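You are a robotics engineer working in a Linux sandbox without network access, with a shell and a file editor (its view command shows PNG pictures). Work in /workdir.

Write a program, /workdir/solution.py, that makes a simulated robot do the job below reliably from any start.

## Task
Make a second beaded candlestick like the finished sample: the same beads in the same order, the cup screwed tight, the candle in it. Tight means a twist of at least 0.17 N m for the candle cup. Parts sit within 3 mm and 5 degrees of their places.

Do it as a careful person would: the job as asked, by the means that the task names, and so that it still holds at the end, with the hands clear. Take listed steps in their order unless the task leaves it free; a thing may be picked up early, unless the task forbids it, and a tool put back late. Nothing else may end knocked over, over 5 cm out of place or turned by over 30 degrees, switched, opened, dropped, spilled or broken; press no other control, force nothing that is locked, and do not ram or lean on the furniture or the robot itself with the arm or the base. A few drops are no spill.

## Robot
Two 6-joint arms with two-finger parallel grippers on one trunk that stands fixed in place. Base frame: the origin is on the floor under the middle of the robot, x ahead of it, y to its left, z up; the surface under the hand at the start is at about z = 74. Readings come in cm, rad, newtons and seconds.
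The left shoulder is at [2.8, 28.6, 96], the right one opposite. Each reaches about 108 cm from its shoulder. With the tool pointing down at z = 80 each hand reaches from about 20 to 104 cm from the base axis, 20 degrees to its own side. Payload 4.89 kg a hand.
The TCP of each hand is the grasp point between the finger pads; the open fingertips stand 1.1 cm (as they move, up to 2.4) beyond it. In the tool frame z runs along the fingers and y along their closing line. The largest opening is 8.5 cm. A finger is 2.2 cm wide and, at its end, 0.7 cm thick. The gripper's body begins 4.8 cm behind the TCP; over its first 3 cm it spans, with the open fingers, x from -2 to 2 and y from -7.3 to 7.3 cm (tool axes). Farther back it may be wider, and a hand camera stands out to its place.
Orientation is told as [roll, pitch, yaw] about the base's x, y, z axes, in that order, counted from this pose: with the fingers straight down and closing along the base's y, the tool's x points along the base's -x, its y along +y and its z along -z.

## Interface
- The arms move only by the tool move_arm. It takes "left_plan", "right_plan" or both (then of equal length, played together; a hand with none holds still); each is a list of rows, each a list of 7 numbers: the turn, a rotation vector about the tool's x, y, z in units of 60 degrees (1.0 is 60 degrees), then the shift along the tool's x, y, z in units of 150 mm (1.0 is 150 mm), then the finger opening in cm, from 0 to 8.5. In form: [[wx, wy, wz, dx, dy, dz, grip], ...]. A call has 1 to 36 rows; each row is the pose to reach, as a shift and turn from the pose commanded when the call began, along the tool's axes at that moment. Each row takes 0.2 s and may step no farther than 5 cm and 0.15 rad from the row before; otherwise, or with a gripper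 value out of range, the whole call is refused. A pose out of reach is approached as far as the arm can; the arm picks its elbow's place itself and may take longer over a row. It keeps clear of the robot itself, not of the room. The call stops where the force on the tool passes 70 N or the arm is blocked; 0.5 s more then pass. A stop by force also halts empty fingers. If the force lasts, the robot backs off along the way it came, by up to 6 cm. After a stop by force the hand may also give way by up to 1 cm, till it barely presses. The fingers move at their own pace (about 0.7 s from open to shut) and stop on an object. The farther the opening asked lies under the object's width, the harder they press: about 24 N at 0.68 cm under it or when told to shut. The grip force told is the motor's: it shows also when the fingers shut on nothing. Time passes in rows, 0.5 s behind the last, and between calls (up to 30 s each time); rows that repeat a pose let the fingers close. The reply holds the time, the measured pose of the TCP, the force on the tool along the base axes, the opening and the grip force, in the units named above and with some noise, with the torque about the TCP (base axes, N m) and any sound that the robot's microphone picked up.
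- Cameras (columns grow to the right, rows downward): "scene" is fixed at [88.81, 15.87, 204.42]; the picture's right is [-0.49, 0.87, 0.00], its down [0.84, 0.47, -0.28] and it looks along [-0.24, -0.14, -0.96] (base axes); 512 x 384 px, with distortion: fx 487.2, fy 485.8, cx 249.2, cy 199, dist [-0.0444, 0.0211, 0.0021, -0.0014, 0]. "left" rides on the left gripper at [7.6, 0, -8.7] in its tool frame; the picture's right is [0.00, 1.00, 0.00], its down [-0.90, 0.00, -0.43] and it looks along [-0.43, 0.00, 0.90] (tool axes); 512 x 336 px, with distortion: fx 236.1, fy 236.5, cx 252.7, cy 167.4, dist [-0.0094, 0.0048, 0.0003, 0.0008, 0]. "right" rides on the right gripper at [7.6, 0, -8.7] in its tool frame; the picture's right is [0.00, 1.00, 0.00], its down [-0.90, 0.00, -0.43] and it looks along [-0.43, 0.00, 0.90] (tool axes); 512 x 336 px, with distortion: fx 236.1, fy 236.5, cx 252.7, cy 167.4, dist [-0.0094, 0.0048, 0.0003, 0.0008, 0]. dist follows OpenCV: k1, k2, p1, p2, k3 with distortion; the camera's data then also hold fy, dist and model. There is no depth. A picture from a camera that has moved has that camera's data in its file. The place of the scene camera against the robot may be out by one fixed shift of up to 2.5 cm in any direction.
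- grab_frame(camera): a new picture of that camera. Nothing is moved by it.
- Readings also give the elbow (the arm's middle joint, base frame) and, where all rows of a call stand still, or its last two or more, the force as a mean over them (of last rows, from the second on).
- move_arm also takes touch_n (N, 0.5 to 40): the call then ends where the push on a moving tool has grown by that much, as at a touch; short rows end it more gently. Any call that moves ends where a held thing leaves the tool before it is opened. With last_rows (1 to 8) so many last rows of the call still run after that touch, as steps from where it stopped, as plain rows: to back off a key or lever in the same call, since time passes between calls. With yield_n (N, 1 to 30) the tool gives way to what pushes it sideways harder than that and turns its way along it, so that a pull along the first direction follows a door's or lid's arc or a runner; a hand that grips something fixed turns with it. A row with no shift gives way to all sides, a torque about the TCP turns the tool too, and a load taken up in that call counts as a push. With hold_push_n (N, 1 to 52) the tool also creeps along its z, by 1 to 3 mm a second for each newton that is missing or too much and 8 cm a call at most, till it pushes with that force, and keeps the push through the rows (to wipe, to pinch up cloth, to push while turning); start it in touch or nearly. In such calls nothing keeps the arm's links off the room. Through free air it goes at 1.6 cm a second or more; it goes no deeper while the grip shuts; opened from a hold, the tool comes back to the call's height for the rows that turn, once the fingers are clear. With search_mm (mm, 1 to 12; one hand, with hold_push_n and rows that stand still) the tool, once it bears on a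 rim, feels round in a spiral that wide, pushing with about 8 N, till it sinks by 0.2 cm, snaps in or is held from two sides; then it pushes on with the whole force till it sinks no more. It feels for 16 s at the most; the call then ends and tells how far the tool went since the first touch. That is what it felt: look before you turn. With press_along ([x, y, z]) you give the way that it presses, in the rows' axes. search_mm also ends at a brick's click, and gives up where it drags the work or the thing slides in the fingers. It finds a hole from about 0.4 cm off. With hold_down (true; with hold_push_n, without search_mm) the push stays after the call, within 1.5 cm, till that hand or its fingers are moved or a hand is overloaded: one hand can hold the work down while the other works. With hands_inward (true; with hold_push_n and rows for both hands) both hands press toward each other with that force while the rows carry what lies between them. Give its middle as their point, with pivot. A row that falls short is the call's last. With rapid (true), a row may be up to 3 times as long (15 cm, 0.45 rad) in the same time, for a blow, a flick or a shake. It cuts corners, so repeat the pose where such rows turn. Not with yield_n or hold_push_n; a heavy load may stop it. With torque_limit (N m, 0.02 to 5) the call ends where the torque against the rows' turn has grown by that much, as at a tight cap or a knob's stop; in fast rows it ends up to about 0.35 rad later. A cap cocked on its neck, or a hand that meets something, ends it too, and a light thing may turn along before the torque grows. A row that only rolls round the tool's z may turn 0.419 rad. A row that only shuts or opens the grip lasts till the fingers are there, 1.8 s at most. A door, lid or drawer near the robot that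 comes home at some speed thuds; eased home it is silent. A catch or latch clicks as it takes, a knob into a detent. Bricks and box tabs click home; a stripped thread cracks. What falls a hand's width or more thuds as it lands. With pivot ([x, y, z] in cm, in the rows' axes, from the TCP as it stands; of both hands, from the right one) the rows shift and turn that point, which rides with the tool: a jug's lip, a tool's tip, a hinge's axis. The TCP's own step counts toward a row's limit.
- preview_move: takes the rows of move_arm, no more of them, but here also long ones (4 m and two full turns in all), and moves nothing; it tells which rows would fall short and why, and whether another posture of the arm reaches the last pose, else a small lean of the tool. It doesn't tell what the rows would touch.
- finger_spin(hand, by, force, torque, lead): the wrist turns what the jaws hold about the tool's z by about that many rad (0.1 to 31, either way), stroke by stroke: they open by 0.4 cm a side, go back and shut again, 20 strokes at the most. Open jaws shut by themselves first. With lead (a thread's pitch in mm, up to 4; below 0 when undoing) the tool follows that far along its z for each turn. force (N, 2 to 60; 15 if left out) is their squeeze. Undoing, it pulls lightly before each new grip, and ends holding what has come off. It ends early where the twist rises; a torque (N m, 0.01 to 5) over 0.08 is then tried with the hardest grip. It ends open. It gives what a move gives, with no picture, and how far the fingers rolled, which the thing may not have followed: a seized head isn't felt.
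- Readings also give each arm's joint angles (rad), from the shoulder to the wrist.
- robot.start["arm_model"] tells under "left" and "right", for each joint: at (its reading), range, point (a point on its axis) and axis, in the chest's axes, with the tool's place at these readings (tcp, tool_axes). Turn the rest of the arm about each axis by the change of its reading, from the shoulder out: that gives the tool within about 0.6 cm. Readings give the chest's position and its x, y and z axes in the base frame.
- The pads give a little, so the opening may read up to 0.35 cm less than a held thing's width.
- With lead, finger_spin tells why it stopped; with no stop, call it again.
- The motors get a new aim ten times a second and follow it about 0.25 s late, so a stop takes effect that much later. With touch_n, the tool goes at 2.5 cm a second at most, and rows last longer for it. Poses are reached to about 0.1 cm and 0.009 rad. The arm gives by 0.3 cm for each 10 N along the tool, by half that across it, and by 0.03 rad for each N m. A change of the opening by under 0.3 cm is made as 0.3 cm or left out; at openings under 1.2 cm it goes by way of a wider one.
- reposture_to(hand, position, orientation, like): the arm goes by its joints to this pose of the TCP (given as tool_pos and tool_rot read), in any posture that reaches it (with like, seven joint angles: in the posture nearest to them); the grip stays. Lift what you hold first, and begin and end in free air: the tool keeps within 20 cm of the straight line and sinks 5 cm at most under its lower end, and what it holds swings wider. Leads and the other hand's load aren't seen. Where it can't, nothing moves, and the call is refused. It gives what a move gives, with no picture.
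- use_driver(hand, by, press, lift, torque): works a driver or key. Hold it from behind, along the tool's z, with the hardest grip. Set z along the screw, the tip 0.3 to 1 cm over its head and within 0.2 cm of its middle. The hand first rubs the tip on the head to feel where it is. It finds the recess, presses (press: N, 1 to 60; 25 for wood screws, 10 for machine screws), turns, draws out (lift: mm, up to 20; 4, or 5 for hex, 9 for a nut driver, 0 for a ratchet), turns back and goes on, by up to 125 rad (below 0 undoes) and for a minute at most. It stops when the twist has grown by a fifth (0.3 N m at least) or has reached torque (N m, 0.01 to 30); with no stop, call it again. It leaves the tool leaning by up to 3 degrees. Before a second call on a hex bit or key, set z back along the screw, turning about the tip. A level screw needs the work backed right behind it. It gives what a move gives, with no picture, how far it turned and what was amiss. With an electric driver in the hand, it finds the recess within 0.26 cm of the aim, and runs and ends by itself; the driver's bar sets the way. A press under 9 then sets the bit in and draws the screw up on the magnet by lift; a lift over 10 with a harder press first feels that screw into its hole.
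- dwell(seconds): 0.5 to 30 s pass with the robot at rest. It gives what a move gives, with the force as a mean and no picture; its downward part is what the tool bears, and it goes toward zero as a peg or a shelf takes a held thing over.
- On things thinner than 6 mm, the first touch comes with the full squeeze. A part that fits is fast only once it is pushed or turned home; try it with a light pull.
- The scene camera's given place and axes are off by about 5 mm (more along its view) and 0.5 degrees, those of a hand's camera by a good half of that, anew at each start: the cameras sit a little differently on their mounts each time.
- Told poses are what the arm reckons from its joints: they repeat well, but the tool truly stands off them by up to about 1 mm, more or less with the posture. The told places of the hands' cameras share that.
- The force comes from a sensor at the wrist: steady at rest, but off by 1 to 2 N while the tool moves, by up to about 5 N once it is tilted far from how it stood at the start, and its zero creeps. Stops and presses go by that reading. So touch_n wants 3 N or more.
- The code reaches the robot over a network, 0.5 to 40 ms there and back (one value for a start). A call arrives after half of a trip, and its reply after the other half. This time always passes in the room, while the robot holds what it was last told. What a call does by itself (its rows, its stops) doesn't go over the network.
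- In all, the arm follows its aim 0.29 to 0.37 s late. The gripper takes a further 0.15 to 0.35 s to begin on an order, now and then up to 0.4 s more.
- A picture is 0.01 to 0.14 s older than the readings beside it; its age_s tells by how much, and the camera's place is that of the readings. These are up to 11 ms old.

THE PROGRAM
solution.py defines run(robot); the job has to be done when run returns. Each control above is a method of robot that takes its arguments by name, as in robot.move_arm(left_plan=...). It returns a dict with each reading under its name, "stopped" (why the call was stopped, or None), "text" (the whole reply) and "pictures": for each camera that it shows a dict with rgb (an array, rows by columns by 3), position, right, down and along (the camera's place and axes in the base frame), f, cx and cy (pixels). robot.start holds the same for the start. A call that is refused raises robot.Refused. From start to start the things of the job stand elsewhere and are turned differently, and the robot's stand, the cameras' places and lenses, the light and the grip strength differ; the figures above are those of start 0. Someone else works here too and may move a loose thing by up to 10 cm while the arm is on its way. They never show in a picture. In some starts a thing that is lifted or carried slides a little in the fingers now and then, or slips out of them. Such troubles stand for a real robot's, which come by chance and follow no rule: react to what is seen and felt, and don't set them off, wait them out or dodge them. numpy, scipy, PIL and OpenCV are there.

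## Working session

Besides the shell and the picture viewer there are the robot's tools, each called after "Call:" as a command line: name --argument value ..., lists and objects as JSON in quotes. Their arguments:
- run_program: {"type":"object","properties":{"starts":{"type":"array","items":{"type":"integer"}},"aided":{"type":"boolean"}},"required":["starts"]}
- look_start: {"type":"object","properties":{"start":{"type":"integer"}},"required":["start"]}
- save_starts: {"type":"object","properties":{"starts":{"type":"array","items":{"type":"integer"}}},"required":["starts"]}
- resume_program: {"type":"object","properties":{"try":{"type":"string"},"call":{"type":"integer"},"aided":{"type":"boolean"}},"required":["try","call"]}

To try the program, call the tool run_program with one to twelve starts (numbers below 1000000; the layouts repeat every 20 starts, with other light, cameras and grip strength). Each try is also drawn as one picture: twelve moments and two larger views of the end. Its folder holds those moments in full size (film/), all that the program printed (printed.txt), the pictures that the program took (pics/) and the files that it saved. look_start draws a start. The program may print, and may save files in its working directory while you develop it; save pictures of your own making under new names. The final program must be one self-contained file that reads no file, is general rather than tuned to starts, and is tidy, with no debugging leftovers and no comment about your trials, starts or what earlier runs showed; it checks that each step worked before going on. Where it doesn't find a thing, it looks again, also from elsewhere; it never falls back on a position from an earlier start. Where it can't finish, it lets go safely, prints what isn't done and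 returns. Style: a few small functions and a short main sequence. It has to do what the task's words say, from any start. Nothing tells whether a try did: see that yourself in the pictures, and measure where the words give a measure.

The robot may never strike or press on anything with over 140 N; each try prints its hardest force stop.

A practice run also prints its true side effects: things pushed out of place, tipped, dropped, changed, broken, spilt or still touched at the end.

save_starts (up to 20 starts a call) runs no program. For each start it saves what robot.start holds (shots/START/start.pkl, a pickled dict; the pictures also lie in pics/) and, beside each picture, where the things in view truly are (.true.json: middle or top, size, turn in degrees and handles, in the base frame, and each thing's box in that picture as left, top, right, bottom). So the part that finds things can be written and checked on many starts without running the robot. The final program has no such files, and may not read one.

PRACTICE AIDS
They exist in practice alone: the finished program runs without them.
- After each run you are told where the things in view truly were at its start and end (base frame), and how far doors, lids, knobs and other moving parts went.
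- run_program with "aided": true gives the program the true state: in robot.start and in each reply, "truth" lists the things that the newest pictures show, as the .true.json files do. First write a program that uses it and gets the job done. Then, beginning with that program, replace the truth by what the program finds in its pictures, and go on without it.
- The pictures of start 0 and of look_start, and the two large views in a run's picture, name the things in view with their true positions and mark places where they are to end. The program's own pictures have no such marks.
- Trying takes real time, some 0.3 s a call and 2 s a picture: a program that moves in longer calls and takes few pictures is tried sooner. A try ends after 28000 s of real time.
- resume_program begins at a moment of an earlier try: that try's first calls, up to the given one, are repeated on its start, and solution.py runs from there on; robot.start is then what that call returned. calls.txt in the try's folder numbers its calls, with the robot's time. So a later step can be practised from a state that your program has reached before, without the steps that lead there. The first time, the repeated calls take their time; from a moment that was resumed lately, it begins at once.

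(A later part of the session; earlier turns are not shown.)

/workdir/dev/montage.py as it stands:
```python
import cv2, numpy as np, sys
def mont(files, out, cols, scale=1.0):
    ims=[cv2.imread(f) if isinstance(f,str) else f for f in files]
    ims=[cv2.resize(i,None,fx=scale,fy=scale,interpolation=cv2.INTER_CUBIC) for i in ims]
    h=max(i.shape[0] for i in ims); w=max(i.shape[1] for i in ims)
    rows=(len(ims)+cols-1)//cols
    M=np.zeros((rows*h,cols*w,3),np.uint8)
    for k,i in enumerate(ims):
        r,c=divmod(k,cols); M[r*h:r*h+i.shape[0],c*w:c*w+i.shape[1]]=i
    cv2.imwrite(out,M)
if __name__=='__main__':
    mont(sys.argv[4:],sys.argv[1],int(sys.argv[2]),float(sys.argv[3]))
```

```bash
cd /workdir; cat dev/build.sh dev/trace.py dev/rl.py dev/ed.py; ls dev runs
```

```text
#!/bin/sh
cd /workdir; if [ "$1" = final ]; then cat src/*.py > solution.py; else cat src/*.py dev/trace.py $1 > solution.py; fi; python3 -c "import ast;ast.parse(open('/workdir/solution.py').read())"; wc -l solution.py


# ------------------------------------------------ dev trace
import functools, traceback, time as _time, pickle as _pk
_out=open('notes.txt','w'); _S={'T':{},'clock':0,'calls':0,'pics':0,'log':[]}
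def _say(*a): print(f"{_S['clock']:6.1f} c{_S['calls']} p{_S['pics']}",*a,file=_out,flush=True)
def _tn(t):
    w=t.name.split()
    return {'cup':'candle cup','foot':'bare candlestick foot','sample':'finished sample candlestick'}.get(t.name) or (f'small {w[0]} bead' if len(w)>1 and w[1]=='small' else t.name)
def _r(x,n=2): return np.round(np.array(x,float),n).tolist()
def _err(t):
    if t.centre is None: return f'{t.name} None'
    s=f"{t.name} {_r(t.centre)} tilt {np.degrees(np.arccos(np.clip(t.axis[2],-1,1))):.1f}"
    T=_S['T'].get(_tn(t))
    return s+(f" err {_r((t.centre-T['centre'])[:2 if isinstance(t,Stick) else 3])} true tilt {T['tilt']}" if T else '')
class _Robot:
    def __init__(s,r): s.r=r; s.start=r.start; s.Refused=r.Refused
    def __getattr__(s,n):
        def call(**k):
            rep=getattr(s.r,n)(**k); _S['calls']+=1; _S['clock']=rep.get('clock',_S['clock'])
            for t in rep.get('truth') or []: _S['T'][t['name']]=t
            if n=='grab_frame': _S['pics']+=1
            if rep.get('heard'): _say('   heard',rep['heard'])
            if rep.get('stopped') and 'touch_n' not in k or 'left the' in str(rep.get('stopped')): _say('   STOP',n,rep['stopped'])
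            if n=='finger_spin': _say('   spin',[l for l in rep['text'].split('\n') if 'rad' in l][:2],rep[k['hand']+'_tool_pos'])
            return rep
        return call
def _wrap(owner,name,after):
    f=getattr(owner,name) if isinstance(owner,type) else globals()[name]
    @functools.wraps(f)
    def g(*a,**k):
        try: r=f(*a,**k)
        except Failed as e: _say(name,'FAILED',e); raise
        m=after(r,*a,**k)
        if m: _say(name,m)
        return r
    setattr(owner,name,g) if isinstance(owner,type) else globals().__setitem__(name,g)
def _snap(r,arm):
    _S['log'].append(dict(pic=_S['pics'],call=_S['calls'],cam=arm.name,pose=arm.measured,w=float(arm.reading('grip_width')),mount=arm.mount,truth=dict(_S['T'])))
    _pk.dump(_S['log'],open('log.pkl','wb'))
_wrap(Arm,'snap',_snap)
_wrap(Bench,'find_sticks',lambda r,b:[_err(s) for s in b.sticks])
_wrap(Bench,'follow_sticks',lambda r,b,v:r and ['MOVED']+[_err(s) for s in b.sticks])
_wrap(Bench,'calibrate',lambda r,b:(b.arm.name,_r(b.arm.mount,3),_err(b.stick)))
_wrap(Bench,'locate',lambda r,b,p,*a:(b.arm.name,_err(p),round(p.score,2),round(float(borne_out(r,p)),2)))
_wrap(Bench,'shows_on_stick',lambda r,b,p,*a:(p.name,r))
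_wrap(None,'read_beads',lambda r,*a:str(r and [p.name[:-5] for p in r]))
_wrap(None,'measure',lambda r,v,p,*a:len(v)>1 and (_err(p),_r([borne_out(x,p) for x in v])))
_wrap(None,'best_grasp',lambda r,b,p,*a:(f"yaw {np.degrees(np.arctan2(-r[0][0,1],r[0][1,1])):.0f} pitch {np.degrees(np.arcsin(r[0][2,0])):.0f} off",_r((p.centre-r[1])@r[0])))
_wrap(None,'pick_up',lambda r,b,p,*a:(_err(p),'offset',_r(b.arm.offset),'stem',_r(b.arm.stem),float(b.arm.reading('grip_width'))))
_wrap(None,'set_down',lambda r,b:_r(b.arm.pos))
_wrap(None,'aim',lambda r,b:(_err(b.arm.held),_err(b.stick),'offset',_r(b.arm.offset),'stem',_r(b.arm.stem)))
_wrap(None,'feel',lambda r,arm,m,d:(_r(m),round(float(r),2),_r(arm.reading('force'),1)))
_wrap(None,'let_go',lambda r,arm,*a:_r(arm.pos))
_wrap(None,'add',lambda r,b,p,*a:p.name+' DONE\n')
_run=run
def run(robot):
    try: _run(_Robot(robot))
    except Exception: traceback.print_exc(file=_out); _out.flush(); print(traceback.format_exc()[-600:])
    _say('END')
from common import *
import os
def load(run):
    d=glob.glob(f'/workdir/runs/{run}*')[0]; L=pickle.load(open(d+'/log.pkl','rb')); out={}
    files=sorted(f for f in glob.glob(d+'/pics/*.json') if not os.path.basename(f).startswith('000') and 'true' not in f)
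    for l,f in zip(L,files): l['file']=f; out[l['pic']]=l
    return out
def view(l,mount='own'):
    j=json.load(open(l['file'])); j=j.get('camera',j); j['rgb']=cv2.imread(l['file'][:-5]+'.png')[...,::-1]
    v=View(j); m=l['mount'] if isinstance(mount,str) else mount
    if m is not None: v.remount(m)
    finger_cover(v,l['pose'],l['w']); return v
def truth(l,t): return np.array(l['truth'][{'foot':'bare candlestick foot','sample':'finished sample candlestick'}.get(t.name) or tname(t)]['centre'],float)
def stick_at(l):
    b,cup,candle=kit(); s=Stick('foot'); s.centre=truth(l,s)*(1,1,0)+74*UP
    for p in [b[k] for k in(0,3,6,9,2,4,7,1)]+[cup,candle]:
        if tname(p) in l['truth'] and norm(truth(l,p)-s.centre-UP*s.seat(p))<.5: s.add(p)
        else: return s,p
    return s,None
def full(v,things,reach=3):
    im=v.rgb[...,::-1].clip(0,255).astype(np.uint8).copy()
    for b in things:
        pts,sl,e,w=misfit(v,b,b.centre,b.axis,reach)
        for q,x in zip(v.pixels(pts),w): cv2.circle(im,tuple(q.round().astype(int)),1,(0,255,0) if x>.4 else (0,0,255),-1)
    return im
def sub(path, old, new):
    path='/workdir/src/'+path
    s=open(path).read(); assert s.count(old)==1,(path,old,s.count(old)); open(path,'w').write(s.replace(old,new))
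def block(path, start, end, new):
    path='/workdir/src/'+path
    s=open(path).read(); assert s.count(start)==1,(start,s.count(start)); a=s.index(start); b=s.index(end,a+len(start)) if end else len(s)
    open(path,'w').write(s[:a]+new+s[b:])
dev:
aided1.py
build.sh
bundle.py
bundle2.py
bundle_gamma.pkl
bundle_lin.pkl
bundle_log.pkl
cams2.pkl
collect.py
common.py
ed.py
exp.py
fake.py
lay.py
lib0.py
montage.py
rl.py
t1.py
t10.py
t11.py
t2.py
t3.py
t4.py
t5.py
t6.py
t7.py
t8.py
t9.py
t_kin.py
trace.py

runs:
002_start0
003_start3
004_start3
004_start5
005_start21
005_start47
005_start70
005_start93
006_start100
006_start122
006_start143
006_start166
006_start188
006_start211
006_start232
006_start257
007_start24
007_start28
007_start29
007_start36
008_start28
009_start28
010_start28
013_start500
013_start503
013_start508
013_start510
013_start512
013_start513
013_start517
013_start519
```

```bash
cd /workdir && cat runs/013_start512/notes.txt | cut -c1-220 | head -150
```

```text
  14.6 c6 p2 find_sticks ['foot [73.01, -0.34, 74.0] tilt 0.0 err [-0.39, 0.16] true tilt 0', 'sample [76.01, -22.99, 74.0] tilt 0.0 err [-0.09, -0.19] true tilt 0']
  25.6 c9 p3 follow_sticks ['MOVED', 'foot [80.34, -6.51, 74.0] tilt 0.0 err [-0.26, -0.31] true tilt 0', 'sample [76.01, -22.99, 74.0] tilt 0.0 err [-0.09, -0.19] true tilt 0']
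  42.2 c19 p8 calibrate ('right', [-0.133, 0.592, 0.391, 0.012, 0.001, 0.004], 'foot [80.49, -6.33, 74.0] tilt 0.0 err [-0.11, -0.13] true tilt 0')
  47.7 c21 p9 read_beads ['black disc', 'teal round', 'yellow small', 'white barrel', 'pink disc', 'purple round', 'orange small', 'white disc']
  50.8 c23 p10 read_beads ['black disc', 'teal round', 'yellow small', 'white barrel', 'pink disc', 'purple round', 'orange small', 'white disc']
  57.5 c27 p12 locate ('right', 'black disc bead [60.58, -8.56, 75.56] tilt 2.4 err [0.08, -0.06, 0.36] true tilt 0', np.float64(1.09), 0.83)
  57.5 c27 p12 best_grasp ('yaw -0 pitch 0 off', [0.0, 0.0, 1.82])
  59.9 c29 p13 measure ('black disc bead [60.58, -8.57, 75.49] tilt 5.0 err [0.08, -0.07, 0.29] true tilt 0', [0.75, 0.72])
  59.9 c29 p13 best_grasp ('yaw -0 pitch 0 off', [0.0, 0.0, 1.82])
  68.3 c34 p14 pick_up ('black disc bead [60.81, -8.65, 75.24] tilt 0.6 err [0.31, -0.05, -4.06] true tilt 0', 'offset', [-0.22, -0.11, 1.76], 'stem', [0.01, 0.0, -1.0], 3.8)
  73.9 c38 p16 aim ('black disc bead [82.21, -5.97, 96.18] tilt 1.4 err [0.21, -0.17, -0.02] true tilt 0', 'foot [80.62, -6.37, 74.0] tilt 0.0 err [0.02, -0.17] true tilt 0', 'offset', [-0.17, -0.11, 1.71], 'stem', [0.02
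  79.3 c41 p16 feel ([80.5, -6.19, 94.84], 0.09, [0.8, -0.5, -0.9])
  85.8 c45 p16 feel ([80.65, -6.19, 94.84], 1.24, [0.4, -0.3, -0.6])
  90.2 c47 p16    heard thud
  92.1 c48 p16 let_go [80.65, -6.19, 97.84]
  99.2 c52 p18 shows_on_stick ('black disc bead', True)
  99.2 c52 p18 add black disc bead DONE

 124.3 c63 p23 calibrate ('left', [0.089, -0.067, -0.682, -0.0, 0.009, -0.0], 'foot [80.58, -6.27, 74.01] tilt 0.0 err [-0.02, -0.07] true tilt 0')
 131.5 c67 p25 locate ('left', 'teal round bead [87.92, 16.75, 75.85] tilt 1.4 err [0.02, 0.05, 0.05] true tilt 0', np.float64(1.11), 0.85)
 131.5 c67 p25 best_grasp ('yaw 38 pitch 0 off', [0.0, 0.0, 1.61])
 133.8 c69 p26 measure ('teal round bead [87.92, 16.76, 75.92] tilt 0.7 err [0.02, 0.06, 0.12] true tilt 0', [0.85, 0.74])
 133.8 c69 p26 best_grasp ('yaw 38 pitch 0 off', [0.0, 0.0, 1.61])
 141.8 c74 p27 pick_up ('teal round bead [88.02, 16.83, 75.78] tilt 0.1 err [0.12, 0.13, -4.02] true tilt 0', 'offset', [-0.18, 0.0, 1.62], 'stem', [-0.0, 0.01, -1.0], 2.84)
 146.8 c78 p29 aim ('teal round bead [79.59, -4.78, 96.78] tilt 1.1 err [-0.01, 0.12, -0.02] true tilt 0', 'foot [80.58, -6.2, 74.0] tilt 0.0 err [-0.02, 0.0] true tilt 0', 'offset', [-0.15, -0.01, 1.59], 'stem', [-0.01,
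 151.9 c81 p29 feel ([80.59, -6.32, 95.3], -0.12, [-0.4, -0.9, 0.2])
 156.8 c85 p29 feel ([80.74, -6.32, 95.3], 0.03, [-0.8, 0.0, 0.8])
 161.8 c89 p29 feel ([80.66, -6.19, 95.3], 0.03, [-0.4, -1.0, 0.7])
 168.1 c93 p29 feel ([80.51, -6.19, 95.3], 1.3, [-0.3, -0.7, -0.2])
 172.5 c95 p29    heard thud
 174.6 c96 p29 let_go [80.46, -6.14, 98.29]
 179.6 c98 p30 shows_on_stick ('teal round bead', True)
 179.6 c98 p30 add teal round bead DONE

 194.5 c103 p32 locate ('right', 'yellow small bead [74.09, 18.01, 75.78] tilt 2.0 err [-0.01, -0.19, 0.28] true tilt 0', np.float64(1.18), 0.91)
 194.5 c103 p32 best_grasp ('yaw -53 pitch 0 off', [0.0, 0.0, 1.66])
 196.8 c105 p33 measure ('yellow small bead [74.09, 18.01, 75.67] tilt 2.0 err [-0.01, -0.19, 0.17] true tilt 0', [0.86, 0.91])
 196.8 c105 p33 best_grasp ('yaw -53 pitch 0 off', [0.0, 0.0, 1.66])
 204.4 c110 p34 pick_up ('yellow small bead [74.13, 17.85, 75.51] tilt 0.1 err [0.13, -0.35, -4.09] true tilt 1', 'offset', [-0.03, -0.07, 1.59], 'stem', [-0.0, 0.0, -1.0], 2.29)
 230.1 c126 p42 aim FAILED the stick could not be measured
 240.5 c131 p42 let_go [68.35, 5.46, 80.71]
 240.5 c131 p42 set_down [68.35, 5.46, 80.71]
 249.4 c135 p44 locate ('right', 'yellow small bead [67.91, 5.51, 75.15] tilt 1.9 err [-0.19, 0.01, 0.25] true tilt 0', np.float64(1.2), 0.96)
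 249.4 c135 p44 best_grasp ('yaw 165 pitch 0 off', [0.0, 0.0, 1.66])
 251.7 c137 p45 measure ('yellow small bead [67.9, 5.49, 75.09] tilt 2.3 err [-0.2, -0.01, 0.19] true tilt 0', [0.91, 0.82])
 251.7 c137 p45 best_grasp ('yaw 165 pitch 0 off', [0.0, 0.0, 1.66])
 259.5 c142 p46 pick_up ('yellow small bead [67.67, 5.47, 74.91] tilt 0.0 err [-0.43, -0.03, -3.99] true tilt 0', 'offset', [-0.19, 0.09, 1.65], 'stem', [-0.0, 0.0, -1.0], 2.29)
 287.4 c158 p54 aim FAILED the stick could not be measured
 298.5 c163 p54 let_go [60.0, 5.69, 80.74]
 298.5 c163 p54 set_down [60.0, 5.69, 80.74]
 315.2 c169 p56 locate ('left', 'yellow small bead [59.79, 5.63, 75.05] tilt 2.1 err [-0.11, 0.03, 0.15] true tilt 0', np.float64(1.19), 0.95)
 315.2 c169 p56 best_grasp ('yaw -158 pitch 0 off', [0.0, 0.0, 1.66])
 317.6 c171 p57 measure ('yellow small bead [59.8, 5.62, 75.06] tilt 2.0 err [-0.1, 0.02, 0.16] true tilt 0', [0.91, 0.81])
 317.6 c171 p57 best_grasp ('yaw -158 pitch 0 off', [0.0, 0.0, 1.66])
 325.2 c176 p58 pick_up ('yellow small bead [59.67, 5.6, 74.9] tilt 0.0 err [-0.13, 0.0, -4.0] true tilt 0', 'offset', [-0.05, -0.04, 1.71], 'stem', [0.0, 0.0, -1.0], 2.29)
 336.1 c181 p60 aim ('yellow small bead [79.54, -4.73, 96.39] tilt 1.2 err [-0.06, 0.07, -0.01] true tilt 1', 'foot [80.6, -6.2, 74.0] tilt 0.0 err [-0.0, -0.0] true tilt 0', 'offset', [-0.04, -0.02, 1.7], 'stem', [-0.02
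 341.1 c184 p60 feel ([80.58, -6.22, 95.11], -0.1, [0.1, -1.1, 0.5])
 345.9 c188 p60 feel ([80.73, -6.22, 95.11], 0.02, [-0.4, -0.8, 0.0])
 350.9 c192 p60 feel ([80.65, -6.09, 95.11], 0.11, [-0.8, -2.0, -0.1])
 357.4 c196 p60 feel ([80.5, -6.09, 95.11], 1.28, [0.3, -1.8, 0.0])
 363.8 c199 p60 let_go [80.49, -6.07, 98.1]
 368.5 c201 p61 shows_on_stick ('yellow small bead', True)
 368.5 c201 p61 add yellow small bead DONE

 381.4 c206 p63 locate ('right', 'white barrel bead [53.26, -9.39, 76.07] tilt 2.1 err [0.06, 0.01, 0.17] true tilt 0', np.float64(0.86), 0.93)
 381.4 c206 p63 best_grasp ('yaw 22 pitch 0 off', [0.0, 0.0, 1.64])
 383.6 c208 p64 measure ('white barrel bead [53.25, -9.38, 76.01] tilt 2.2 err [0.05, 0.02, 0.11] true tilt 0', [0.88, 0.84])
 383.6 c208 p64 best_grasp ('yaw 22 pitch 0 off', [0.0, 0.0, 1.64])
 391.5 c213 p65 pick_up ('white barrel bead [53.42, -9.35, 75.89] tilt 0.3 err [0.22, 0.05, -4.01] true tilt 0', 'offset', [-0.28, -0.02, 1.5], 'stem', [-0.01, -0.0, -1.0], 2.35)
 416.9 c229 p73 aim ('white barrel bead [82.4, -6.39, 96.83] tilt 0.8 err [0.2, -0.19, 0.03] true tilt 0', 'foot [80.62, -6.38, 74.0] tilt 0.0 err [0.02, -0.18] true tilt 0', 'offset', [-0.29, -0.09, 1.43], 'stem', [-0.0
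 422.2 c232 p73 feel ([80.44, -6.15, 95.22], 0.05, [1.5, -0.8, -0.6])
 428.7 c236 p73 feel ([80.59, -6.15, 95.22], 1.31, [-0.3, -0.4, -0.3])
 434.9 c239 p73 let_go [80.63, -6.14, 98.23]
 438.4 c241 p74 shows_on_stick ('white barrel bead', True)
 438.4 c241 p74 add white barrel bead DONE

 453.9 c246 p76 locate ('left', 'pink disc bead [99.82, 19.21, 74.59] tilt 1.1 err [-0.08, 0.11, -0.01] true tilt 0', np.float64(1.17), 0.94)
 453.9 c246 p76 best_grasp ('yaw 150 pitch 15 off', [-0.55, 0.0, 1.96])
 456.4 c248 p77 measure ('pink disc bead [99.81, 19.2, 74.62] tilt 1.9 err [-0.09, 0.1, 0.02] true tilt 0', [0.92, 0.86])
 456.4 c248 p77 best_grasp ('yaw 150 pitch 15 off', [-0.55, 0.0, 1.96])
 464.1 c253 p78 pick_up ('pink disc bead [99.84, 19.26, 74.64] tilt 0.2 err [-0.16, 0.06, -4.06] true tilt 1', 'offset', [-0.4, -0.07, 1.96], 'stem', [0.26, 0.0, -0.96], 3.77)
 473.8 c258 p78 let_go [87.25, 36.18, 80.41]
 473.8 c258 p78 set_down [87.25, 36.18, 80.41]
 480.6 c262 p80 locate ('left', 'pink disc bead [87.9, 35.16, 74.66] tilt 1.3 err [-0.0, -0.04, 0.06] true tilt 0', np.float64(1.19), 0.94)
 480.6 c262 p80 best_grasp ('yaw 30 pitch 0 off', [0.0, 0.0, 1.82])
 482.9 c264 p81 measure ('pink disc bead [87.89, 35.17, 74.66] tilt 0.4 err [-0.01, -0.03, 0.06] true tilt 0', [0.91, 0.75])
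 482.9 c264 p81 best_grasp ('yaw 30 pitch 0 off', [0.0, 0.0, 1.82])
 491.2 c269 p82 pick_up ('pink disc bead [87.95, 35.21, 74.62] tilt 0.1 err [0.05, 0.01, -4.08] true tilt 0', 'offset', [-0.09, -0.0, 1.75], 'stem', [-0.0, 0.0, -1.0], 3.77)
 496.8 c273 p84 aim ('pink disc bead [79.6, -4.88, 96.19] tilt 0.5 err [-0.0, 0.12, -0.11] true tilt 1', 'foot [80.59, -6.19, 74.0] tilt 0.0 err [-0.01, 0.01] true tilt 0', 'offset', [-0.06, -0.01, 1.76], 'stem', [0.01, 
 503.9 c276 p84 feel ([80.59, -6.25, 94.89], 1.28, [0.1, -1.2, -0.6])
 510.1 c279 p84 let_go [80.57, -6.2, 97.91]
 515.1 c281 p85 shows_on_stick ('pink disc bead', True)
 515.1 c281 p85 add pink disc bead DONE

 528.2 c286 p87 locate ('right', 'purple round bead [54.67, -2.36, 75.93] tilt 1.2 err [0.07, 0.04, 0.13] true tilt 0', np.float64(1.2), 0.76)
 528.2 c286 p87 best_grasp ('yaw 7 pitch 0 off', [0.0, 0.0, 1.61])
 530.6 c288 p88 measure ('purple round bead [54.67, -2.39, 76.04] tilt 1.9 err [0.07, 0.01, 0.24] true tilt 0', [0.72, 0.64])
 530.6 c288 p88 best_grasp ('yaw 7 pitch 0 off', [0.0, 0.0, 1.61])
 538.7 c293 p89 pick_up ('purple round bead [54.82, -2.49, 76.03] tilt 0.1 err [0.22, 0.01, -3.67] true tilt 3', 'offset', [-0.15, -0.12, 1.53], 'stem', [-0.01, -0.01, -1.0], 2.87)
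 564.4 c309 p97 aim FAILED the stick could not be measured
 574.7 c314 p97 let_go [64.22, 1.82, 81.35]
 574.7 c314 p97 set_down [64.22, 1.82, 81.35]
 583.2 c318 p99 locate ('right', 'purple round bead [64.04, 1.83, 75.51] tilt 1.7 err [-0.26, 0.03, 0.31] true tilt 0', np.float64(1.2), 0.89)
 583.2 c318 p99 best_grasp ('yaw 142 pitch 0 off', [0.0, 0.0, 1.61])
 585.5 c320 p100 measure ('purple round bead [64.05, 1.84, 75.46] tilt 1.8 err [-0.25, 0.04, 0.26] true tilt 0', [0.85, 0.82])
 585.5 c320 p100 best_grasp ('yaw 142 pitch 0 off', [0.0, 0.0, 1.61])
 593.6 c325 p101 pick_up ('purple round bead [63.83, 1.86, 75.22] tilt 0.1 err [-0.37, 0.16, -3.98] true tilt 1', 'offset', [-0.15, 0.1, 1.59], 'stem', [-0.01, 0.0, -1.0], 2.87)
 621.3 c341 p109 aim FAILED the stick could not be measured
 631.9 c346 p109 let_go [60.14, 7.61, 81.32]
 631.9 c346 p109 set_down [60.14, 7.61, 81.32]
 648.2 c352 p111 locate ('left', 'purple round bead [59.99, 7.58, 75.45] tilt 1.7 err [-0.01, 0.08, 0.25] true tilt 0', np.float64(1.24), 0.9)
 648.2 c352 p111 best_grasp ('yaw -135 pitch 0 off', [0.0, 0.0, 1.61])
 650.8 c354 p112 measure ('purple round bead [59.99, 7.57, 75.37] tilt 1.2 err [-0.01, 0.07, 0.17] true tilt 0', [0.88, 0.83])
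 650.8 c354 p112 best_grasp ('yaw -135 pitch 0 off', [0.0, 0.0, 1.61])
 658.7 c359 p113 pick_up ('purple round bead [59.88, 7.49, 75.21] tilt 0.0 err [-0.12, -0.11, -4.09] true tilt 0', 'offset', [-0.16, -0.01, 1.68], 'stem', [0.0, 0.0, -1.0], 2.84)
 669.0 c364 p115 aim ('purple round bead [79.64, -4.73, 96.77] tilt 0.9 err [0.04, 0.07, -0.03] true tilt 0', 'foot [80.61, -6.23, 74.0] tilt 0.0 err [0.01, -0.03] true tilt 0', 'offset', [-0.14, -0.0, 1.61], 'stem', [-0
 675.7 c367 p115 feel ([80.62, -6.35, 95.33], 1.3, [0.4, -1.5, -0.1])
 682.1 c370 p115 let_go [80.47, -6.2, 97.55]
 686.8 c372 p116 shows_on_stick ('purple round bead', True)
 686.8 c372 p116 add purple round bead DONE

 693.3 c376 p118 locate ('left', 'orange small bead [88.33, 9.13, 75.56] tilt 1.5 err [0.03, 0.03, 0.06] true tilt 0', np.float64(1.01), 0.9)
 693.3 c376 p118 best_grasp ('yaw 53 pitch 0 off', [0.0, 0.0, 1.66])
 695.5 c378 p119 measure ('orange small bead [88.32, 9.13, 75.62] tilt 1.6 err [0.02, 0.03, 0.12] true tilt 0', [0.92, 0.73])
 695.5 c378 p119 best_grasp ('yaw 53 pitch 0 off', [0.0, 0.0, 1.66])
 703.2 c383 p120 pick_up ('orange small bead [88.36, 9.19, 75.5] tilt 0.1 err [0.06, 0.09, -4.1] true tilt 0', 'offset', [-0.11, 0.0, 1.66], 'stem', [-0.0, -0.0, -1.0], 2.23)
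 707.8 c387 p122 aim ('orange small bead [79.61, -4.74, 96.45] tilt 1.1 err [0.01, 0.06, -0.05] true tilt 0', 'foot [80.67, -6.23, 74.0] tilt 0.0 err [0.07, -0.03] true tilt 0', 'offset', [-0.1, 0.0, 1.65], 'stem', [-0.0
 712.9 c390 p122 feel ([80.68, -6.31, 95.07], -0.08, [-0.4, -1.7, 0.1])
 717.7 c394 p122 feel ([80.83, -6.31, 95.07], -0.01, [-0.3, -1.2, 0.3])
 722.7 c398 p122 feel ([80.76, -6.18, 95.07], 0.06, [-0.6, -1.3, 0.3])
 729.2 c402 p122 feel ([80.61, -6.18, 95.07], 1.25, [-0.1, -1.0, -0.1])
 734.5 c405 p122 let_go [80.57, -6.15, 98.06]
 739.3 c407 p123 shows_on_stick ('orange small bead', True)
 739.3 c407 p123 add orange small bead DONE

 746.3 c411 p125 locate ('left', 'white disc bead [87.09, 27.74, 75.02] tilt 10.8 err [-0.01, -0.06, 0.02] true tilt 14', np.float64(1.14), 0.9)
 746.3 c411 p125 best_grasp ('yaw 45 pitch 0 off', [0.0, 0.0, 1.52])
 749.4 c413 p126 measure ('white disc bead [87.07, 27.76, 75.14] tilt 14.9 err [-0.03, -0.04, 0.14] true tilt 14', [0.89, 0.85])
 749.4 c413 p126 best_grasp ('yaw 45 pitch 7 off', [0.55, -0.0, 1.52])
 757.2 c418 p127 pick_up ('white disc bead [87.06, 27.79, 75.14] tilt 15.0 err [-0.04, -0.01, -3.86] true tilt 14', 'offset', [0.52, 0.03, 1.57], 'stem', [-0.13, 0.01, -0.99], 3.77)
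 766.2 c423 p127 let_go [86.9, 35.65, 80.35]
 766.2 c423 p127 set_down [86.9, 35.65, 80.35]
 772.7 c427 p129 locate ('left', 'white disc bead [87.14, 35.79, 74.69] tilt 2.2 err [0.04, -0.01, 0.09] true tilt 0', np.float64(1.17), 0.97)
 772.7 c427 p129 best_grasp ('yaw 7 pitch 0 off', [0.0, 0.0, 1.82])
 775.0 c429 p130 measure ('white disc bead [87.14, 35.79, 74.72] tilt 1.2 err [0.04, -0.01, 0.12] true tilt 0', [0.95, 0.83])
 775.0 c429 p130 best_grasp ('yaw 7 pitch 0 off', [0.0, 0.0, 1.82])
 782.5 c434 p131 pick_up ('white disc bead [87.22, 35.82, 74.64] tilt 0.3 err [0.12, 0.02, -4.06] true tilt 0', 'offset', [-0.05, 0.02, 1.75], 'stem', [0.0, 0.0, -1.0], 3.77)
 788.3 c438 p133 aim ('white disc bead [79.61, -4.75, 96.31] tilt 0.7 err [0.01, 0.05, 0.11] true tilt 0', 'foot [80.63, -6.19, 74.0] tilt 0.0 err [0.03, 0.01] true tilt 0', 'offset', [-0.04, -0.02, 1.68], 'stem', [0.01,
 795.5 c441 p133 feel ([80.62, -6.23, 94.81], 1.19, [-0.2, -1.4, 0.0])
 799.6 c444 p133 let_go [80.57, -6.2, 97.83]
```

```bash
cd /workdir && cat dev/common.py; cat dev/fake.py | head -150
```

```text
import pickle,sys,glob,json,time
sys.path.insert(0,'/workdir/dev')
from montage import mont
for f in sorted(glob.glob('/workdir/src/*.py')): exec(compile(open(f).read(),f,'exec'))
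np.set_printoptions(precision=3,suppress=True,linewidth=200)
def crop(v,p,half=40,scale=3,lines=None):
    c=v.pixels(np.array(p,float)); x0,y0=(c-half).round().astype(int)
    M=np.array([[scale,0,(0.5-x0)*scale-.5],[0,scale,(0.5-y0)*scale-.5]],float)
    im=cv2.warpAffine(v.rgb[...,::-1].clip(0,255).astype(np.uint8),M,(int(2*half*scale),)*2,flags=cv2.INTER_CUBIC)
    for pts,col in lines or []:
        for q in pts@M[:,:2].T+M[:,2]: cv2.circle(im,tuple((q*16).round().astype(int)),14,col,-1,cv2.LINE_AA,4)
    return im
def finger_cover(v,pose,w):
    for pts in finger_hulls(w): v.cover(v.clear,pose[0]+pts@pose[1].T)
def finger_hulls_old(opening):
    half,tip=opening/2,finger_reach(opening)
    tipbox=[(1.15,half,tip),(1.15,half+.8,tip),(1.15,half,tip-3.8),(1.4,half+2.2,tip-3)]
    link=[(1.4,half+.2,tip-3.8),(1.6,half+2.2,tip-2.8),(2,half/2+5.5,-3.5),(2,7.3,-6),(2,half/2,-4.6)]
    palm=[(2,7,-5.4),(2,-7,-5.4),(2,7,-7),(2,-7,-7)]
    return [np.array([np.multiply(p,(a,s,1)) for p in box for a in(-1,1)]) for s in(-1,1) for box in(tipbox,link)]+[np.array([np.multiply(p,(a,1,1)) for p in palm for a in(-1,1)])]
CAMS=pickle.load(open('/workdir/dev/bundle_lin.pkl','rb'))[0]
def mkview(l,start=None):
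    v=View(l['pic'])
    if 'pose' in l:
        x=CAMS.get((start,l['cam']))
        if x is not None: rot=l['pose'][1]; v.eye=v.eye+rot@x[:3]; v.axes=turn(rot@x[3:6]/100)@v.axes
        finger_cover(v,l['pose'],l['w'])
    return v
def tname(t):
    n=t.name
    if n=='cup': return 'candle cup'
    w=n.split()
    return f'small {w[0]} bead' if len(w)>1 and w[1]=='small' else n
def overlay(v,b,half=36,scale=3.5,centre=None):
    pts,sl,e,w=misfit(v,b,b.centre,b.axis,2.5); px=v.pixels(pts)
    return crop(v,b.centre if centre is None else centre,half,scale,[(px[w>.4],(0,255,0)),(px[w<=.4],(0,0,255))])
def own_cal(L):
    out={}
    for cam in('left','right'):
        ls=[l for l in L if l['cam']==cam and l['tag']=='foot']
        tr=[[t['centre'] for t in l['truth'] if 'bare' in t['name']][0] for l in ls]
        vs=[mkview(l) for l,t in zip(ls,tr) if t==tr[-1]]; st=Stick('foot'); st.centre=spot(vs[0],st,np.array(tr[-1]),12)[0][1]
        out[cam]=calibrate(vs,st)
    return out
def calview(l,cal):
    v=View(l['pic']); v.remount(cal[l['cam']]); finger_cover(v,l['pose'],l['w']); return v
"""crude offline stand-in for the robot: catches logic errors and planning dead ends"""
import sys,os,pickle,json,time
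N=int(sys.argv[1]); seed=int(sys.argv[2]) if len(sys.argv)>2 else 0
os.makedirs(f'/tmp/fake/{N}',exist_ok=True); os.chdir(f'/tmp/fake/{N}')
exec(compile(open('/workdir/solution.py').read(),'/workdir/solution.py','exec'))
rng=np.random.default_rng(seed+N)
def rgb(c):
    a,b,l=COLOURS[c][:3]; t=386*np.exp(l); g=(t-30-a*t+b*t)/3
    return tuple(float(x) for x in np.clip((g+a*t,g,g-b*t),0,255))
class Fake:
    Refused=ValueError
    def __init__(s):
        s.start=pickle.load(open(f'/workdir/shots/{N}/start.pkl','rb')); T={}
        for n in (N%20+300,N%20+420,N):
            for c in('left','right','scene'):
                for t in json.load(open(f'/workdir/shots/{n}/pics/000_{c}.true.json'))['things']:
                    if n==N or t['name'] not in T: T[t['name']]=t
        s.T=T; s.state=dict(s.start); s.clock=0; s.kin={n:Arm(s,n) for n in('left','right')}
        s.pose={n:a.measured for n,a in s.kin.items()}; s.w={n:8.5 for n in s.kin}; s.held={}
        b,cup,candle=kit(); s.parts=[p for p in b+[cup,candle] if _tn(p) in T]
        for p in s.parts:
            t=T[_tn(p)]; p.centre=np.array(t['centre']); a=rng.uniform(0,7); k=np.radians(t['tilt']); p.axis=np.array([np.sin(k)*np.cos(a),np.sin(k)*np.sin(a),np.cos(k)])
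        s.stick,s.sample=Stick('foot'),Stick('sample'); s.show=[]
        for k in(s.stick,s.sample): k.centre=np.array(T[_tn(k)]['centre'])*(1,1,0)+74*UP
        b,cup,candle=kit(); m=Stick('m')
        for p in [b[k] for k in(0,3,6,9,2,4,7,1)]+[cup,candle]: p.centre=s.sample.centre+UP*m.seat(p); m.add(p); s.show.append(p)
        s.level=Stick('l'); L=lookouts(View(s.start['pictures']['scene'])); u=unit(L[1]-L[0]); v=np.cross(UP,u)
        s.mat=L[2]+np.array([a*44*u+b*27*v for a in np.linspace(-1,1,30) for b in np.linspace(-1,1,30)])
    def reply(s,stopped=None,**more):
        r=dict(stopped=stopped,clock=s.clock,text='',**{}); 
        for n,(p,R) in s.pose.items():
            q=s.kin[n].joints(p,R)
            if np.isfinite(q[0]): s.state[n+'_joint angles']=np.insert(q,2,0)
            r.update({n+'_tool_pos':p.tolist(),n+'_tool_rot':Rotation.from_matrix(R@TOOL_DOWN).as_euler('xyz'),n+'_grip_width':s.w[n],n+'_grasp_force':24*(n in s.held or s.w[n]==0),n+'_force':[0,0,0],n+'_joint angles':s.state[n+'_joint angles']})
        r['truth']=[dict(name=_tn(p),centre=p.centre,tilt=round(np.degrees(np.arccos(np.clip(p.axis[2],-1,1))))) for p in s.parts+[s.stick,s.sample]]
        r.update(more); return r
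    def drop(s,n):
        p=s.held.pop(n)[0]
        if apart(p.centre,s.stick.centre)<.3: p.centre=s.stick.centre+UP*s.level.seat(p); p.axis=UP; s.level.add(p)
        else:
            if abs(p.axis[2])>.9: p.axis=UP
            p.centre[2]=74+p.depth(p.axis)
    def move_arm(s,touch_n=None,**k):
        (n,rows),=k.items(); n=n[:-5]; p0,R0=s.pose[n]; assert 1<=len(rows)<=36; s.clock+=.5
        for r in np.array(rows):
            p,R=p0+R0@r[3:6]*15,R0@turn(r[:3]*np.radians(60)); s.clock+=.2
            assert norm(p-s.pose[n][0])<5 and norm(rotvec(R@s.pose[n][1].T))<.15,'row too long'
            if not np.isfinite(s.kin[n].joints(p,R)[0]): _say('   fake: near reach limit',_r(p))
            if n in s.held:
                t,o,a=s.held[n]; c=p+R@o; low=c[2]-t.depth(R@a); d=apart(c,s.stick.centre); top=74+s.level.top
                floor=74 if d>1.5 else top-.09 if d>.13 else top-(9 if t.is_bead else .45 if t.name=='cup' else 2)
                if low<floor and p[2]<s.pose[n][0][2]-1e-3:
                    p=p+UP*(floor-low); s.pose[n]=p,R; t.centre=p+R@o; return s.reply('touch')
                t.centre,t.axis=c,R@a
            s.pose[n]=p,R
            if n in s.held and r[6]>s.w[n]: s.drop(n)
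            if n not in s.held:
                s.w[n]=r[6]
                for t in s.parts:
                    o=(t.centre-p)@R
                    if r[6]==0 and abs(o[0])<2.2 and abs(o[1])<.6 and 0<o[2]<2.6: o[1]=0; s.held[n]=t,o,t.axis@R; s.w[n]=t.width-.1; t.centre=p+R@o
        return s.reply()
    def finger_spin(s,hand,**k):
        if hand in s.held: s.drop(hand)
        s.w[hand]=3.7; s.clock+=100; return s.reply(text='the twist at the wrist rose to the torque asked for')
    def grab_frame(s,camera):
        p,R=s.pose[camera]; a=R@np.array([[0,1,0],[-.9028,0,-.43],[-.43,0,.9028]]).T
        pic=dict(position=p+R@[7.6,0,-8.7],right=a[:,0],down=a[:,1],along=a[:,2],f=236.,cx=253.,cy=167.,rgb=np.ones((336,512,3))*MAT_RGB)
        v=View(pic); im=np.full((336*3,512*3,3),rgb('wood'),np.uint8)
        def fill(pts,col):
            pts=pts[(pts-v.eye)@v.axes[:,2]>2]
            if len(pts)>2: cv2.fillConvexPoly(im,cv2.convexHull(((v.pixels(pts)*3+1)*8).round().astype(np.int32)),col,8,3)
        fill(s.mat,tuple(map(float,MAT_RGB)))
        for t in s.T.values():
            if 'board' in t['name']: fill(np.array([(a,b,0) for a in np.linspace(-7.5,7.5,9) for b in np.linspace(-11,11,9)])@turn(UP*np.radians(t['yaw'])).T+(*t['centre'][:2],74.6),rgb(t['name'].split()[0]))
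        items=[]
        for t in s.parts+s.show+[s.stick,s.sample]:
            for i,pc in enumerate(t.pieces):
                if t is s.sample and i: continue
                if t is s.stick and i: pc=np.maximum(pc,(0,min(s.level.level,18.4)))
                z=(t.centre+t.axis*pc[:,1].mean())[2]; items.append((z,surface(pc,t.centre,t.axis),tuple(x*(1-.17*i) for x in rgb(t.colour))))
            for r,z in t.holes:
                if np.sign(z)*unit(v.eye-t.centre-z*t.axis)@t.axis>.05: items.append((t.centre[2]+max(abs(z*t.axis[2]),.5),surface([(r,z)],t.centre,t.axis),(60,45,15)))
        for _,pts,col in sorted(items,key=lambda i:i[0]): fill(pts,col)
        pic['rgb']=(cv2.resize(im,(512,336),interpolation=cv2.INTER_AREA)+rng.normal(0,1.5,(336,512,3))).clip(0,255).astype(np.uint8)
        cv2.imwrite(f'{_S["pics"]+1:03d}.png',pic['rgb'][...,::-1])
        return s.reply(pictures={camera:pic})
t0=time.time(); F=Fake(); run(F); print(N,'stack',len(F.level.parts),'clock',round(F.clock),'cpu',round(time.time()-t0),'pics',_S['pics'],'calls',_S['calls'])
```

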